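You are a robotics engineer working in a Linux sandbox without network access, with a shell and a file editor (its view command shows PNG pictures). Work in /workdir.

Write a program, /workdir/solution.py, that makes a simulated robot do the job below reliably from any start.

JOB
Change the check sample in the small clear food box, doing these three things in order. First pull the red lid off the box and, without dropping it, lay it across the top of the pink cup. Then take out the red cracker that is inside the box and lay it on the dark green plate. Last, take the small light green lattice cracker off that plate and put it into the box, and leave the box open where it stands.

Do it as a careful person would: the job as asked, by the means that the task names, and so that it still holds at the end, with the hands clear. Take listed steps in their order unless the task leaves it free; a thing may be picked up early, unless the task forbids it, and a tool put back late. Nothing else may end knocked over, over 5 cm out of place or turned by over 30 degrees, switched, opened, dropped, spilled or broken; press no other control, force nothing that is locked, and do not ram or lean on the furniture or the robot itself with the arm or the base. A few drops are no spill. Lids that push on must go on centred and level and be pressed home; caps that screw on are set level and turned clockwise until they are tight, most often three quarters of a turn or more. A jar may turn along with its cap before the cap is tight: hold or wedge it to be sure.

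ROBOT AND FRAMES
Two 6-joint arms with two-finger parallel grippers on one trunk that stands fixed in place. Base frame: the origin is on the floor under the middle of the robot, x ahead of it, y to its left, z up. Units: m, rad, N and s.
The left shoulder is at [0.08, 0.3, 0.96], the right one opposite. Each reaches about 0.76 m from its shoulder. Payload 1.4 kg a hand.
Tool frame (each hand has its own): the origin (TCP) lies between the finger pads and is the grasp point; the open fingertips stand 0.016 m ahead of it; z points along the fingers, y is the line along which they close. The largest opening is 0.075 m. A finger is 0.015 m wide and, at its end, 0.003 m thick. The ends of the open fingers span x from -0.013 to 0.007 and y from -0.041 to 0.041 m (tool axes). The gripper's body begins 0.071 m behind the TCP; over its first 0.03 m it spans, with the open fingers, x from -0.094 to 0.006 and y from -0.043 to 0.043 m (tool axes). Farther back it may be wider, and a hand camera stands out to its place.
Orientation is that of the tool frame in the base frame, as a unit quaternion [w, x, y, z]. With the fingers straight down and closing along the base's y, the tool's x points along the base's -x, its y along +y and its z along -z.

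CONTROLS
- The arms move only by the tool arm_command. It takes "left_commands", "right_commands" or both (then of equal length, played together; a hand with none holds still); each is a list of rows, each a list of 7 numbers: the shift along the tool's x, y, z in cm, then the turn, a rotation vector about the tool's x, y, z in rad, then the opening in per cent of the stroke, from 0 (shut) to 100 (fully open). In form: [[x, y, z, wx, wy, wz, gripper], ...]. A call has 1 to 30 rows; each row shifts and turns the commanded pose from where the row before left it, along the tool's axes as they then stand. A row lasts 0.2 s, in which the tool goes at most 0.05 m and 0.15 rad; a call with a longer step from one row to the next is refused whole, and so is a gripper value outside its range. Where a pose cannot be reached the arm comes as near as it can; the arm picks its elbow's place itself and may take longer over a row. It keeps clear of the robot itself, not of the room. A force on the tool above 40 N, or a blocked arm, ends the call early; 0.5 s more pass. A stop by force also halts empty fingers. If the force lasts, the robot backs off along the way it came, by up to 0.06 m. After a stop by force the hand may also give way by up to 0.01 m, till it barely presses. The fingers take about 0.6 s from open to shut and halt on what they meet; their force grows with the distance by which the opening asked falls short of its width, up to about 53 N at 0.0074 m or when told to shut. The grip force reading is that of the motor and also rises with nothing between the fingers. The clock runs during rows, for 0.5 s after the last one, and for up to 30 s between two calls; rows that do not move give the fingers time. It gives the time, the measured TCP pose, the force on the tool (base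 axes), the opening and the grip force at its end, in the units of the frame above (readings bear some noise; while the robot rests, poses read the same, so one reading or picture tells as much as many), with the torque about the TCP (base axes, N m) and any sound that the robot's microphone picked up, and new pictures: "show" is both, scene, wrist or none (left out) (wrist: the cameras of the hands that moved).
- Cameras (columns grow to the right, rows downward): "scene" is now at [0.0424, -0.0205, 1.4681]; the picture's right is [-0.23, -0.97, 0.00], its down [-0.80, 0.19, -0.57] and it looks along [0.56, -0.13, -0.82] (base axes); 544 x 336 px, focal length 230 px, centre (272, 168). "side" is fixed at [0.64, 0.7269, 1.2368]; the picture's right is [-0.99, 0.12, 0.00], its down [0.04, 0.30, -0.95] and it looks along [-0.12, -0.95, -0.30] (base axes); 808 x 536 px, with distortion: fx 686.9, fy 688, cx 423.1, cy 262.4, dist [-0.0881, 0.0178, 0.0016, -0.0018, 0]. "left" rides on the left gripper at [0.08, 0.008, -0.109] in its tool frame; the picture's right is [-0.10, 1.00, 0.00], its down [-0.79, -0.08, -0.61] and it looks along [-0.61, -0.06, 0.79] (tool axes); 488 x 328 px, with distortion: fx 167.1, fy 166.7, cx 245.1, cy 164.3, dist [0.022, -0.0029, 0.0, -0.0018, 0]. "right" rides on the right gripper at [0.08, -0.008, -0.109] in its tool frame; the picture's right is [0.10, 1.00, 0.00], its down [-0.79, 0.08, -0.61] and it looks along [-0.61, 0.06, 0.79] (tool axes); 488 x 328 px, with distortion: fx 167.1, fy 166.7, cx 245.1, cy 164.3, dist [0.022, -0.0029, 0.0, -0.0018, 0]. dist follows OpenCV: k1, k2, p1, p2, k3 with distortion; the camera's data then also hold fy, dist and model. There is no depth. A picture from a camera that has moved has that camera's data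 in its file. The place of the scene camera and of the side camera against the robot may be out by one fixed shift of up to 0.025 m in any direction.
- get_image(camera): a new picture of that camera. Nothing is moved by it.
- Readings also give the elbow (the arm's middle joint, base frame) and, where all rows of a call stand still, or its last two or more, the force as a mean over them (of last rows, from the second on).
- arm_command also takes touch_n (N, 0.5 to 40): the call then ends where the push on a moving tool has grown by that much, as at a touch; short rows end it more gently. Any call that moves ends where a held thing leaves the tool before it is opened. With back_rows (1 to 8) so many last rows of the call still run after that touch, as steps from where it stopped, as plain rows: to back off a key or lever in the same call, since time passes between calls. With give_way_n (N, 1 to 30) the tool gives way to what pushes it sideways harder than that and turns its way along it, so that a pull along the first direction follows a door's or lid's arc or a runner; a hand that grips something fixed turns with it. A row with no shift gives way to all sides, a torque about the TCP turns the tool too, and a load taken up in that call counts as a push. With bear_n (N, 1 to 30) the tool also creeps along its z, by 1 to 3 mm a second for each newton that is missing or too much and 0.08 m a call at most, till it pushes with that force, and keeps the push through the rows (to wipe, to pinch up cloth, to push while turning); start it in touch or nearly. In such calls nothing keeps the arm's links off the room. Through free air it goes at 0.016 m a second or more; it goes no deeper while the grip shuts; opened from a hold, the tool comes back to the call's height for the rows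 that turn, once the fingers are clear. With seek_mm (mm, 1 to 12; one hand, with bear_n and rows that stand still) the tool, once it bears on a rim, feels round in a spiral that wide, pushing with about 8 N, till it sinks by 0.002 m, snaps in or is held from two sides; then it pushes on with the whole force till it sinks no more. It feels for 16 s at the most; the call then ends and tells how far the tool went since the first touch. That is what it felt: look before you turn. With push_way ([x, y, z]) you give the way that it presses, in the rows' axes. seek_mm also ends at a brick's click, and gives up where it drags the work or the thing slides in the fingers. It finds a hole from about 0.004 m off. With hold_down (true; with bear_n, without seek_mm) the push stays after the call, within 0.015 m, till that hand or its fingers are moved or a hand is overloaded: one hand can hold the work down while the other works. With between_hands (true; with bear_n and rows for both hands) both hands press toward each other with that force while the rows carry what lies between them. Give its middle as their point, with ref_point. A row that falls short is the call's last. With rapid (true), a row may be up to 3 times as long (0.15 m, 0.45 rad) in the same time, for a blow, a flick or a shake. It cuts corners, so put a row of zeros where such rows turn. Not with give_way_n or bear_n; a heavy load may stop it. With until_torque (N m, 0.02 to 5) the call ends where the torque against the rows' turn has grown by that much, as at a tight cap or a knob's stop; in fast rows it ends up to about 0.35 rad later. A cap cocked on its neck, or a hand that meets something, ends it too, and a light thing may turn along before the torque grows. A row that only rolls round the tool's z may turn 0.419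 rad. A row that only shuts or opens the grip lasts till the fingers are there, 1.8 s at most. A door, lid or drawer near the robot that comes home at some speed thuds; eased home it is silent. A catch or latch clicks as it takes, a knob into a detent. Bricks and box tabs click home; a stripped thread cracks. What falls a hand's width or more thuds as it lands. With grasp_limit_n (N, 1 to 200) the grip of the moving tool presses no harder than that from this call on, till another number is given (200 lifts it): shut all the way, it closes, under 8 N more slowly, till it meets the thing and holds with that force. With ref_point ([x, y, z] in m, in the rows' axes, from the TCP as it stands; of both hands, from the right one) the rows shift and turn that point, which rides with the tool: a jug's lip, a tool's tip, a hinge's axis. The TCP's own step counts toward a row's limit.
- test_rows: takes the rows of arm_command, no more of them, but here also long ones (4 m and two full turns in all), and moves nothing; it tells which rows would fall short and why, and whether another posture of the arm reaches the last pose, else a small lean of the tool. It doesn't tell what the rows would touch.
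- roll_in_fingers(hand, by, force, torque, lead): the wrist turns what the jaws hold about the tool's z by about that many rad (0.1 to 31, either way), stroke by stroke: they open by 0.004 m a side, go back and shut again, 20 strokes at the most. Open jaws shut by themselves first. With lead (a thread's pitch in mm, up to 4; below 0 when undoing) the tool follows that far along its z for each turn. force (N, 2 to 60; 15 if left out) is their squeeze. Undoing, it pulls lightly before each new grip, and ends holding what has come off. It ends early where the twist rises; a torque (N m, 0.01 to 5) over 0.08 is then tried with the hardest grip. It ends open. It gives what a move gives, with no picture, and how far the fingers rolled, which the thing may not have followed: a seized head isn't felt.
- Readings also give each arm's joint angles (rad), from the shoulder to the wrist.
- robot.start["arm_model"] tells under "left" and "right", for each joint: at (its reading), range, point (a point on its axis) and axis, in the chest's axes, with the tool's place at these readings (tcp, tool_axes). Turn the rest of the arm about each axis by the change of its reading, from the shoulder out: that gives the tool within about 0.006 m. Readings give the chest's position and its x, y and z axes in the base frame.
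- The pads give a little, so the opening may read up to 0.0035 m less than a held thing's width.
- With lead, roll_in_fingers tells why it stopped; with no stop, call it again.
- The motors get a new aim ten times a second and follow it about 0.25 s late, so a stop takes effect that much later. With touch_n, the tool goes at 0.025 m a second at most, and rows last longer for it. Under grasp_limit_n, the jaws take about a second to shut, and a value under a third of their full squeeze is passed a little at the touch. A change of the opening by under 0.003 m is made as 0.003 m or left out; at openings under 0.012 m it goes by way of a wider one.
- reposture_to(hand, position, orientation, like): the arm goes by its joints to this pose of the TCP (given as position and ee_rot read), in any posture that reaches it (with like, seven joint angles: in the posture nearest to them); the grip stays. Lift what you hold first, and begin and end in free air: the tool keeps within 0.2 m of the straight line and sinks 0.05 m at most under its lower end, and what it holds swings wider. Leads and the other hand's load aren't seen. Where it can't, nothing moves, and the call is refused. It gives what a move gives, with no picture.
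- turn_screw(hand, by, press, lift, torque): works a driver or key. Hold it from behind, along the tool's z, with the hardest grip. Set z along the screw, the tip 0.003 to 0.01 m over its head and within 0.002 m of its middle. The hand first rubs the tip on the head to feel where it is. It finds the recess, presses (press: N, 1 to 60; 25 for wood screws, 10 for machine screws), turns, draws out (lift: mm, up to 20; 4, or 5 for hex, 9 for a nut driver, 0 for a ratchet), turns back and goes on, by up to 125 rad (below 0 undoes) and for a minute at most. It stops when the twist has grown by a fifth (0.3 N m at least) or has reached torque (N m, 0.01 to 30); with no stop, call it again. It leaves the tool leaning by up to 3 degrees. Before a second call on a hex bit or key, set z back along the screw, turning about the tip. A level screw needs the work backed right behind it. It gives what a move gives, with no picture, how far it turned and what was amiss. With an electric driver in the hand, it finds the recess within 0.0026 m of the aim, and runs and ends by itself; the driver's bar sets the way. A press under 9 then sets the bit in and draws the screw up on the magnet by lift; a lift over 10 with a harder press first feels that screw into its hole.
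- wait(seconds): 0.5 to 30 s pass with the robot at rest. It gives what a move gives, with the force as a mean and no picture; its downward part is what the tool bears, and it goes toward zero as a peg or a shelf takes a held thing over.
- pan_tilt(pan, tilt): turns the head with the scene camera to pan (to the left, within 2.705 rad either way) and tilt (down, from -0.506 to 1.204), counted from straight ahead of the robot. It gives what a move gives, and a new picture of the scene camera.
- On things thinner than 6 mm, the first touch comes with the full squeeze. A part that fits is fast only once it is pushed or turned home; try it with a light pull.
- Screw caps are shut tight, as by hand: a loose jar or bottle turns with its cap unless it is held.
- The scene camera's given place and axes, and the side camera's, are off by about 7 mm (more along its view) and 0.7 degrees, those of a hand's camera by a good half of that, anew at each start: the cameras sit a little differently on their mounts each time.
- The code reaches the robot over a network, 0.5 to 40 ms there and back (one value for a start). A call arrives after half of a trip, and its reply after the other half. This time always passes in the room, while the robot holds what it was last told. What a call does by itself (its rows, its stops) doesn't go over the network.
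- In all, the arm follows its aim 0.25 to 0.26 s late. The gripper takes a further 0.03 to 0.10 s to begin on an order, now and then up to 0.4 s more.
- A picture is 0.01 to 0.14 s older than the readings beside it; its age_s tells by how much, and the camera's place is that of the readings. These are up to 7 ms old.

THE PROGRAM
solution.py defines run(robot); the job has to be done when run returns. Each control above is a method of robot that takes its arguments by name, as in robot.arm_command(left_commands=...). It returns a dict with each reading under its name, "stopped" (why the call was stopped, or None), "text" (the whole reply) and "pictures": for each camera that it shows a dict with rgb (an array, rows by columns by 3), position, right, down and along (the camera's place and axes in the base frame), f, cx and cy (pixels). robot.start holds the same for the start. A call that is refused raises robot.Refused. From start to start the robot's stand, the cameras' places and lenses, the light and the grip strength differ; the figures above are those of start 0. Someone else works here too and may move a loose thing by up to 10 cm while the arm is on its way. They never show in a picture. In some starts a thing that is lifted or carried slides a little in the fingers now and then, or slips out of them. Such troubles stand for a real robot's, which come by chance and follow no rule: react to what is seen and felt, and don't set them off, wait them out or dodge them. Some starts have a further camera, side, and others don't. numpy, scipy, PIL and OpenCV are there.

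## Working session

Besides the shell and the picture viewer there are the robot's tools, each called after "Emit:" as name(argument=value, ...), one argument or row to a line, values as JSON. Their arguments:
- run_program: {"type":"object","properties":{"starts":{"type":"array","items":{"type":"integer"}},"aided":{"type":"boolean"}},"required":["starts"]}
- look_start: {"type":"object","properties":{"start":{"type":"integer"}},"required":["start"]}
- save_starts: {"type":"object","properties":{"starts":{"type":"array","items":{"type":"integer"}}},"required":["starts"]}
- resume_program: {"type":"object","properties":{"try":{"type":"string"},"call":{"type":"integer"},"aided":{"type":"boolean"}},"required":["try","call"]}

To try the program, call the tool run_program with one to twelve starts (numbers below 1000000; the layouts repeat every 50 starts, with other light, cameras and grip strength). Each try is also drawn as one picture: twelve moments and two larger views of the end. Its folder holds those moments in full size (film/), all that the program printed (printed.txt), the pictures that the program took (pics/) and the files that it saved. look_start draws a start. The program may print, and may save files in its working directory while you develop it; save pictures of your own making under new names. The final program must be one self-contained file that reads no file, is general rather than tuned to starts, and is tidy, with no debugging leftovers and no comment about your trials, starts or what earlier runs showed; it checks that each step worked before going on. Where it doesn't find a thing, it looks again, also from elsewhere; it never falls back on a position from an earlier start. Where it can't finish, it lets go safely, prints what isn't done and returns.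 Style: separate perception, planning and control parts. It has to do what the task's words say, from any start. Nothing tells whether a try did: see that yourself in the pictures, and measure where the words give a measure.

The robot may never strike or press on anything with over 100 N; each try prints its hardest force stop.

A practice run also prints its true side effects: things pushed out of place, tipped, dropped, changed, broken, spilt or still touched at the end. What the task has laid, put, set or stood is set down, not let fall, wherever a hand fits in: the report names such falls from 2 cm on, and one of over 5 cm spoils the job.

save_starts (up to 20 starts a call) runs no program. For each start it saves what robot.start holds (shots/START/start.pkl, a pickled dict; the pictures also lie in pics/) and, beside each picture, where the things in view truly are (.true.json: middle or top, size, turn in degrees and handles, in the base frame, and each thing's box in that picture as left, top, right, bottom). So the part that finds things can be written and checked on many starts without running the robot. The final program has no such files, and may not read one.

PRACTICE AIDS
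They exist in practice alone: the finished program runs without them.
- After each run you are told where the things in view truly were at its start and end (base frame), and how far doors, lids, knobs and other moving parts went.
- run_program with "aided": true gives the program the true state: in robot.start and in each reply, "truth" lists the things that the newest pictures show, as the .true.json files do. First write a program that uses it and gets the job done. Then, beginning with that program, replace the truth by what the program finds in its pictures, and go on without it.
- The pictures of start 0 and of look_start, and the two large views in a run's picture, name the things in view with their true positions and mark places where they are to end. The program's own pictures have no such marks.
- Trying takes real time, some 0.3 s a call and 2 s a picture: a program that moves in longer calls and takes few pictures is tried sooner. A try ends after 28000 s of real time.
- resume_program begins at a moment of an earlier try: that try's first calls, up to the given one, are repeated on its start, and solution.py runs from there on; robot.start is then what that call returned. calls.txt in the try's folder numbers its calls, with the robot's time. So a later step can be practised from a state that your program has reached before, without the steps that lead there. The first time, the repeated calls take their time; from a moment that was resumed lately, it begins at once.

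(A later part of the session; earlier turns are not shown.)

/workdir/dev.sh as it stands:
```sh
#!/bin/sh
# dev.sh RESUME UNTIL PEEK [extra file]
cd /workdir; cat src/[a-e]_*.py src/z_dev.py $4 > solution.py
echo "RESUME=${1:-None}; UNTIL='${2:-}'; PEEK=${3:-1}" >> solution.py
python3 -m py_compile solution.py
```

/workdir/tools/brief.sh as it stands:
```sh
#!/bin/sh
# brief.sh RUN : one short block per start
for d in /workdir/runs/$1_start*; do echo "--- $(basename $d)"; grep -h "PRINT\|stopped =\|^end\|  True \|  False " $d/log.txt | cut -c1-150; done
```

Emit:
run_program(
  starts=[11,13,14,15,16,17],
  aided=true,
)

```text
start 11: the program ran to its end; ended at 238 s after 198 calls; force stops 0; side effects: none; picture: runs/054_start11/film.png
truly, at the start (base frame, m): food box middle [0.45, 0.08, 0.83], turned 0.0 degrees; cracker middle [0.45, 0.08, 0.812], turned -90.0 degrees; side plate middle [0.46, -0.13, 0.81], turned -90.0 degrees; cracker middle [0.46, -0.13, 0.814], turned -90.0 degrees; marker pen middle [0.58, -0.301, 0.808], turned -90.0 degrees; lid middle [0.45, 0.08, 0.859], turned 0.0 degrees; marker cap middle [0.632, -0.301, 0.809], turned -90.0 degrees; dial middle [0.66, -0.25, 0.848], turned to 0.0 degrees (shut 0.0, open 355.0); top left chest drawer middle [0.504, 0.244, 0.644], slid to 0.0 (shut 0.0, open 0.343); kitchen timer middle [0.66, -0.25, 0.817], turned -90.0 degrees; top right chest drawer middle [0.504, -0.144, 0.644], slid to 0.0 (shut 0.0, open 0.343); tumbler middle [0.73, 0.38, 0.846], turned -90.0 degrees; plastic cup middle [0.61, 0.0, 0.85], turned -90.0 degrees; dish cloth middle [0.532, 0.688, 0.801], its own corners [[0.428, 0.797, 0.801], [0.422, 0.59, 0.801], [0.631, 0.583, 0.801], [0.636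, 0.79, 0.802]], 100% lying open
truly, at the end (base frame, m): food box middle [0.451, 0.081, 0.83], turned -7.0 degrees; cracker middle [0.436, -0.095, 0.814], turned -105.0 degrees; side plate middle [0.46, -0.13, 0.81], turned -90.0 degrees; cracker middle [0.455, 0.082, 0.812], turned -76.0 degrees; marker pen middle [0.58, -0.301, 0.808], turned -90.0 degrees; marker cap middle [0.632, -0.301, 0.809], turned -90.0 degrees; dial middle [0.66, -0.25, 0.848], turned to 0.0 degrees (shut 0.0, open 355.0); kitchen timer middle [0.66, -0.25, 0.817], turned -90.0 degrees; top left chest drawer middle [0.504, 0.244, 0.644], slid to 0.0 (shut 0.0, open 0.343); lid middle [0.613, 0.0, 0.898], turned -13.0 degrees; tumbler middle [0.73, 0.38, 0.846], turned -90.0 degrees; plastic cup middle [0.61, 0.0, 0.85], turned -90.0 degrees; top right chest drawer middle [0.504, -0.144, 0.644], slid to 0.0 (shut 0.0, open 0.343)
truly, parts that move: dial turns from 0 (shut) to 355 (open) degrees: 0 at the start, 0 to 0 on the way, 0 at the end; top left chest drawer slides from 0 (shut) to 343 (open) mm: 0 at the start, 0 to 0 on the way, 0 at the end; top right chest drawer slides from 0 (shut) to 343 (open) mm: 0 at the start, 0 to 0 on the way, 0 at the end; middle left chest drawer slides from 0 (shut) to 343 (open) mm: 0 at the start, 0 to 0 on the way, 0 at the end; middle right chest drawer slides from 0 (shut) to 343 (open) mm: 0 at the start, 0 to 0 on the way, 0 at the end

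start 13: the program ran to its end; ended at 225 s after 192 calls; force stops 0; side effects: none; picture: runs/054_start13/film.png
truly, at the start (base frame, m): food box middle [0.45, 0.13, 0.83], turned 0.0 degrees; side plate middle [0.46, -0.08, 0.81], turned -90.0 degrees; cracker middle [0.46, -0.08, 0.814], turned -90.0 degrees; lid middle [0.45, 0.13, 0.859], turned 0.0 degrees; marker pen middle [0.58, -0.251, 0.808], turned -90.0 degrees; marker cap middle [0.632, -0.251, 0.809], turned -90.0 degrees; top left chest drawer middle [0.504, 0.294, 0.644], slid to 0.0 (shut 0.0, open 0.343); dial middle [0.66, -0.2, 0.848], turned to 0.0 degrees (shut 0.0, open 355.0); kitchen timer middle [0.66, -0.2, 0.817], turned -90.0 degrees; plastic cup middle [0.61, 0.05, 0.85], turned -90.0 degrees; top right chest drawer middle [0.504, -0.094, 0.644], slid to 0.0 (shut 0.0, open 0.343); tumbler middle [0.73, 0.43, 0.846], turned -90.0 degrees
truly, at the end (base frame, m): food box middle [0.452, 0.124, 0.83], turned -6.0 degrees; cracker middle [0.443, -0.042, 0.814], turned -64.0 degrees; side plate middle [0.46, -0.08, 0.81], turned -90.0 degrees; cracker middle [0.455, 0.125, 0.812], turned -117.0 degrees; marker pen middle [0.58, -0.251, 0.808], turned -90.0 degrees; marker cap middle [0.632, -0.251, 0.809], turned -90.0 degrees; dial middle [0.66, -0.2, 0.848], turned to 0.0 degrees (shut 0.0, open 355.0); lid middle [0.611, 0.049, 0.898], turned -5.0 degrees; kitchen timer middle [0.66, -0.2, 0.817], turned -90.0 degrees; plastic cup middle [0.61, 0.05, 0.85], turned -90.0 degrees; top left chest drawer middle [0.504, 0.294, 0.644], slid to 0.0 (shut 0.0, open 0.343); tumbler middle [0.73, 0.43, 0.846], turned -90.0 degrees
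truly, parts that move: top left chest drawer slides from 0 (shut) to 343 (open) mm: 0 at the start, 0 to 0 on the way, 0 at the end; dial turns from 0 (shut) to 355 (open) degrees: 0 at the start, 0 to 0 on the way, 0 at the end; top right chest drawer slides from 0 (shut) to 343 (open) mm: 0 at the start, 0 to 0 on the way, 0 at the end; middle left chest drawer slides from 0 (shut) to 343 (open) mm: 0 at the start, 0 to 0 on the way, 0 at the end; middle right chest drawer slides from 0 (shut) to 343 (open) mm: 0 at the start, 0 to 0 on the way, 0 at the end

start 14: the program ran to its end; ended at 253 s after 208 calls; force stops 0; side effects: none; picture: runs/054_start14/film.png
truly, at the start (base frame, m): food box middle [0.5, 0.08, 0.83], turned 0.0 degrees; cracker middle [0.5, 0.08, 0.812], turned -90.0 degrees; side plate middle [0.51, -0.13, 0.81], turned -90.0 degrees; cracker middle [0.51, -0.13, 0.814], turned -90.0 degrees; marker pen middle [0.63, -0.301, 0.808], turned -90.0 degrees; lid middle [0.5, 0.08, 0.859], turned 0.0 degrees; top left chest drawer middle [0.554, 0.244, 0.644], slid to 0.0 (shut 0.0, open 0.343); marker cap middle [0.682, -0.301, 0.809], turned -90.0 degrees; dial middle [0.71, -0.25, 0.848], turned to 0.0 degrees (shut 0.0, open 355.0); kitchen timer middle [0.71, -0.25, 0.817], turned -90.0 degrees; top right chest drawer middle [0.554, -0.144, 0.644], slid to 0.0 (shut 0.0, open 0.343); tumbler middle [0.78, 0.38, 0.846], turned -90.0 degrees; plastic cup middle [0.66, 0.0, 0.85], turned -90.0 degrees; dish cloth middle [0.582, 0.688, 0.801], its own corners [[0.478, 0.797, 0.801], [0.472, 0.59, 0.801], [0.681, 0.583, 0.801], [0.686, 0.79, 0.802]], 100% lying open
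truly, at the end (base frame, m): food box middle [0.484, 0.076, 0.83], turned -17.0 degrees; cracker middle [0.472, -0.109, 0.814], turned -76.0 degrees; side plate middle [0.51, -0.13, 0.81], turned -90.0 degrees; cracker middle [0.487, 0.08, 0.812], turned -144.0 degrees; marker pen middle [0.63, -0.301, 0.808], turned -90.0 degrees; marker cap middle [0.682, -0.301, 0.809], turned -90.0 degrees; dial middle [0.71, -0.25, 0.848], turned to 0.0 degrees (shut 0.0, open 355.0); kitchen timer middle [0.71, -0.25, 0.817], turned -90.0 degrees; top left chest drawer middle [0.554, 0.244, 0.644], slid to 0.0 (shut 0.0, open 0.343); lid middle [0.66, -0.003, 0.898], turned -5.0 degrees
truly, parts that move: top left chest drawer slides from 0 (shut) to 343 (open) mm: 0 at the start, 0 to 0 on the way, 0 at the end; dial turns from 0 (shut) to 355 (open) degrees: 0 at the start, 0 to 0 on the way, 0 at the end; top right chest drawer slides from 0 (shut) to 343 (open) mm: 0 at the start, 0 to 0 on the way, 0 at the end; middle left chest drawer slides from 0 (shut) to 343 (open) mm: 0 at the start, 0 to 0 on the way, 0 at the end; middle right chest drawer slides from 0 (shut) to 343 (open) mm: 0 at the start, 0 to 0 on the way, 0 at the end

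start 15: the program ran to its end; ended at 221 s after 185 calls; force stops 0; side effects: none; picture: runs/054_start15/film.png
truly, at the start (base frame, m): food box middle [0.4, 0.08, 0.83], turned 0.0 degrees; cracker middle [0.4, 0.08, 0.812], turned -90.0 degrees; side plate middle [0.41, -0.13, 0.81], turned -90.0 degrees; cracker middle [0.41, -0.13, 0.814], turned -90.0 degrees; marker pen middle [0.53, -0.301, 0.808], turned -90.0 degrees; marker cap middle [0.582, -0.301, 0.809], turned -90.0 degrees; lid middle [0.4, 0.08, 0.859], turned 0.0 degrees; dial middle [0.61, -0.25, 0.848], turned to 0.0 degrees (shut 0.0, open 355.0); kitchen timer middle [0.61, -0.25, 0.817], turned -90.0 degrees; top left chest drawer middle [0.454, 0.244, 0.644], slid to 0.0 (shut 0.0, open 0.343); top right chest drawer middle [0.454, -0.144, 0.644], slid to 0.0 (shut 0.0, open 0.343); tumbler middle [0.68, 0.38, 0.846], turned -90.0 degrees; plastic cup middle [0.56, 0.0, 0.85], turned -90.0 degrees; dish cloth middle [0.482, 0.688, 0.801], its own corners [[0.378, 0.797, 0.801], [0.372, 0.59, 0.801], [0.581, 0.583, 0.801], [0.586, 0.79, 0.802]], 100% lying open
truly, at the end (base frame, m): food box middle [0.399, 0.078, 0.83], turned -4.0 degrees; cracker middle [0.388, -0.089, 0.814], turned -107.0 degrees; side plate middle [0.41, -0.13, 0.81], turned -90.0 degrees; cracker middle [0.403, 0.082, 0.812], turned -77.0 degrees; marker pen middle [0.53, -0.301, 0.808], turned -90.0 degrees; marker cap middle [0.582, -0.301, 0.809], turned -90.0 degrees; dial middle [0.61, -0.25, 0.848], turned to 0.0 degrees (shut 0.0, open 355.0); kitchen timer middle [0.61, -0.25, 0.817], turned -90.0 degrees; tumbler middle [0.68, 0.38, 0.846], turned -90.0 degrees; lid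 middle [0.562, -0.001, 0.898], turned -5.0 degrees; top left chest drawer middle [0.454, 0.244, 0.644], slid to 0.0 (shut 0.0, open 0.343); plastic cup middle [0.56, 0.0, 0.85], turned -90.0 degrees; top right chest drawer middle [0.454, -0.144, 0.644], slid to 0.0 (shut 0.0, open 0.343); dish cloth middle [0.482, 0.688, 0.801], its own corners [[0.378, 0.797, 0.801], [0.372, 0.59, 0.801], [0.581, 0.583, 0.801], [0.586, 0.79, 0.802]], 100% lying open
truly, parts that move: dial turns from 0 (shut) to 355 (open) degrees: 0 at the start, 0 to 0 on the way, 0 at the end; top left chest drawer slides from 0 (shut) to 343 (open) mm: 0 at the start, 0 to 0 on the way, 0 at the end; top right chest drawer slides from 0 (shut) to 343 (open) mm: 0 at the start, 0 to 0 on the way, 0 at the end; middle left chest drawer slides from 0 (shut) to 343 (open) mm: 0 at the start, 0 to 0 on the way, 0 at the end; middle right chest drawer slides from 0 (shut) to 343 (open) mm: 0 at the start, 0 to 0 on the way, 0 at the end

start 16: the program ran to its end; ended at 197 s after 167 calls; force stops 0; side effects: none; picture: runs/054_start16/film.png
truly, at the start (base frame, m): food box middle [0.45, 0.03, 0.83], turned 0.0 degrees; cracker middle [0.45, 0.03, 0.812], turned -90.0 degrees; side plate middle [0.46, -0.18, 0.81], turned -90.0 degrees; cracker middle [0.46, -0.18, 0.814], turned -90.0 degrees; marker pen middle [0.58, -0.351, 0.808], turned -90.0 degrees; marker cap middle [0.632, -0.351, 0.809], turned -90.0 degrees; dial middle [0.66, -0.3, 0.848], turned to 0.0 degrees (shut 0.0, open 355.0); kitchen timer middle [0.66, -0.3, 0.817], turned -90.0 degrees; lid middle [0.45, 0.03, 0.859], turned 0.0 degrees; top right chest drawer middle [0.504, -0.194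, 0.644], slid to 0.0 (shut 0.0, open 0.343); top left chest drawer middle [0.504, 0.194, 0.644], slid to 0.0 (shut 0.0, open 0.343); plastic cup middle [0.61, -0.05, 0.85], turned -90.0 degrees; tumbler middle [0.73, 0.33, 0.846], turned -90.0 degrees; dish cloth middle [0.532, 0.638, 0.801], its own corners [[0.428, 0.747, 0.801], [0.422, 0.54, 0.801], [0.631, 0.533, 0.801], [0.636, 0.74, 0.802]], 100% lying open
truly, at the end (base frame, m): food box middle [0.451, 0.028, 0.83], turned -13.0 degrees; cracker middle [0.435, -0.142, 0.814], turned -103.0 degrees; side plate middle [0.46, -0.18, 0.81], turned -90.0 degrees; cracker middle [0.453, 0.027, 0.812], turned -88.0 degrees; marker pen middle [0.58, -0.351, 0.808], turned -90.0 degrees; dial middle [0.66, -0.3, 0.848], turned to 0.0 degrees (shut 0.0, open 355.0); marker cap middle [0.632, -0.351, 0.809], turned -90.0 degrees; kitchen timer middle [0.66, -0.3, 0.817], turned -90.0 degrees; lid middle [0.612, -0.051, 0.898], turned 0.0 degrees; plastic cup middle [0.61, -0.05, 0.85], turned -90.0 degrees; tumbler middle [0.73, 0.33, 0.846], turned -90.0 degrees; top left chest drawer middle [0.504, 0.194, 0.644], slid to 0.0 (shut 0.0, open 0.343); top right chest drawer middle [0.504, -0.194, 0.644], slid to 0.0 (shut 0.0, open 0.343); dish cloth middle [0.532, 0.638, 0.801], its own corners [[0.428, 0.747, 0.801], [0.422, 0.54, 0.801], [0.631, 0.533, 0.801], [0.636, 0.74, 0.802]], 100% lying open
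truly, parts that move: dial turns from 0 (shut) to 355 (open) degrees: 0 at the start, 0 to 0 on the way, 0 at the end; top right chest drawer slides from 0 (shut) to 343 (open) mm: 0 at the start, 0 to 0 on the way, 0 at the end; top left chest drawer slides from 0 (shut) to 343 (open) mm: 0 at the start, 0 to 0 on the way, 0 at the end; middle left chest drawer slides from 0 (shut) to 343 (open) mm: 0 at the start, 0 to 0 on the way, 0 at the end; middle right chest drawer slides from 0 (shut) to 343 (open) mm: 0 at the start, 0 to 0 on the way, 0 at the end

start 17: the program ran to its end; ended at 218 s after 181 calls; force stops 0; side effects: none; picture: runs/054_start17/film.png
truly, at the start (base frame, m): food box middle [0.45, 0.08, 0.83], turned 0.0 degrees; cracker middle [0.45, 0.08, 0.812], turned -90.0 degrees; side plate middle [0.46, -0.13, 0.81], turned -90.0 degrees; cracker middle [0.46, -0.13, 0.814], turned -90.0 degrees; marker pen middle [0.58, -0.301, 0.808], turned -90.0 degrees; lid middle [0.45, 0.08, 0.859], turned 0.0 degrees; marker cap middle [0.632, -0.301, 0.809], turned -90.0 degrees; dial middle [0.66, -0.25, 0.848], turned to 0.0 degrees (shut 0.0, open 355.0); top left chest drawer middle [0.504, 0.244, 0.644], slid to 0.0 (shut 0.0, open 0.343); kitchen timer middle [0.66, -0.25, 0.817], turned -90.0 degrees; top right chest drawer middle [0.504, -0.144, 0.644], slid to 0.0 (shut 0.0, open 0.343); tumbler middle [0.73, 0.38, 0.846], turned -90.0 degrees; plastic cup middle [0.61, 0.0, 0.85], turned -90.0 degrees; dish cloth middle [0.532, 0.688, 0.801], its own corners [[0.428, 0.797, 0.801], [0.422, 0.59, 0.801], [0.631, 0.583, 0.801], [0.636, 0.79, 0.802]], 100% lying open
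truly, at the end (base frame, m): food box middle [0.442, 0.078, 0.83], turned -6.0 degrees; cracker middle [0.424, -0.1, 0.814], turned -106.0 degrees; side plate middle [0.46, -0.13, 0.81], turned -90.0 degrees; cracker middle [0.448, 0.086, 0.812], turned -77.0 degrees; marker pen middle [0.58, -0.301, 0.808], turned -90.0 degrees; marker cap middle [0.632, -0.301, 0.809], turned -90.0 degrees; dial middle [0.66, -0.25, 0.848], turned to 0.0 degrees (shut 0.0, open 355.0); kitchen timer middle [0.66, -0.25, 0.817], turned -90.0 degrees; top left chest drawer middle [0.504, 0.244, 0.644], slid to 0.0 (shut 0.0, open 0.343); lid middle [0.611, -0.001, 0.898], turned -5.0 degrees; tumbler middle [0.73, 0.38, 0.846], turned -90.0 degrees; plastic cup middle [0.61, 0.0, 0.85], turned -90.0 degrees; top right chest drawer middle [0.504, -0.144, 0.644], slid to 0.0 (shut 0.0, open 0.343)
truly, parts that move: dial turns from 0 (shut) to 355 (open) degrees: 0 at the start, 0 to 0 on the way, 0 at the end; top left chest drawer slides from 0 (shut) to 343 (open) mm: 0 at the start, 0 to 0 on the way, 0 at the end; top right chest drawer slides from 0 (shut) to 343 (open) mm: 0 at the start, 0 to 0 on the way, 0 at the end; middle left chest drawer slides from 0 (shut) to 343 (open) mm: 0 at the start, 0 to 0 on the way, 0 at the end; middle right chest drawer slides from 0 (shut) to 343 (open) mm: 0 at the start, 0 to 0 on the way, 0 at the end
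```

```bash
cd /workdir && tools/brief.sh 054; grep -c "jaws r 0.07[34]" runs/054*/log.txt
```

```text
--- 054_start11
      True lid*[449  93 880] y-8 t6 food box*[449  81 830] y-6 t0 R [338.3  97.6 880.4]
end call 198 t 237.8
--- 054_start13
      True lid*[452 142 881] y-7 t7 food box*[451 124 830] y-6 t0 R [336.4 145.4 875.4]
end call 192 t 224.7
--- 054_start14
   stopped = stopped in row 3 (right hand): the arm was blocked; the commanded pose is now the measured one
      True lid*[489  93 882] y-20 t4 food box*[484  76 830] y-17 t0 R [396.2 109.6 863. ]
end call 208 t 252.8
--- 054_start15
      True lid*[399  92 877] y-5 t6 food box*[399  79 830] y-3 t0 R [294.8  82.5 873.2]
end call 185 t 220.6
--- 054_start16
      True lid*[453  41 881] y-14 t5 food box*[451  30 830] y-14 t0 R [335.   70.3 878.4]
end call 167 t 197.4
--- 054_start17
      True lid*[444  93 880] y-9 t5 food box*[444  80 830] y-6 t0 R [334.6 102.  877. ]
end call 181 t 218.1
runs/054_start11/log.txt:1
runs/054_start13/log.txt:1
runs/054_start14/log.txt:2
runs/054_start15/log.txt:3
runs/054_start16/log.txt:1
runs/054_start17/log.txt:1
```

```bash
cd /workdir && cp -r src exp/src_v3 && ./dev.sh None "" 0
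```

```text
(no output)
```

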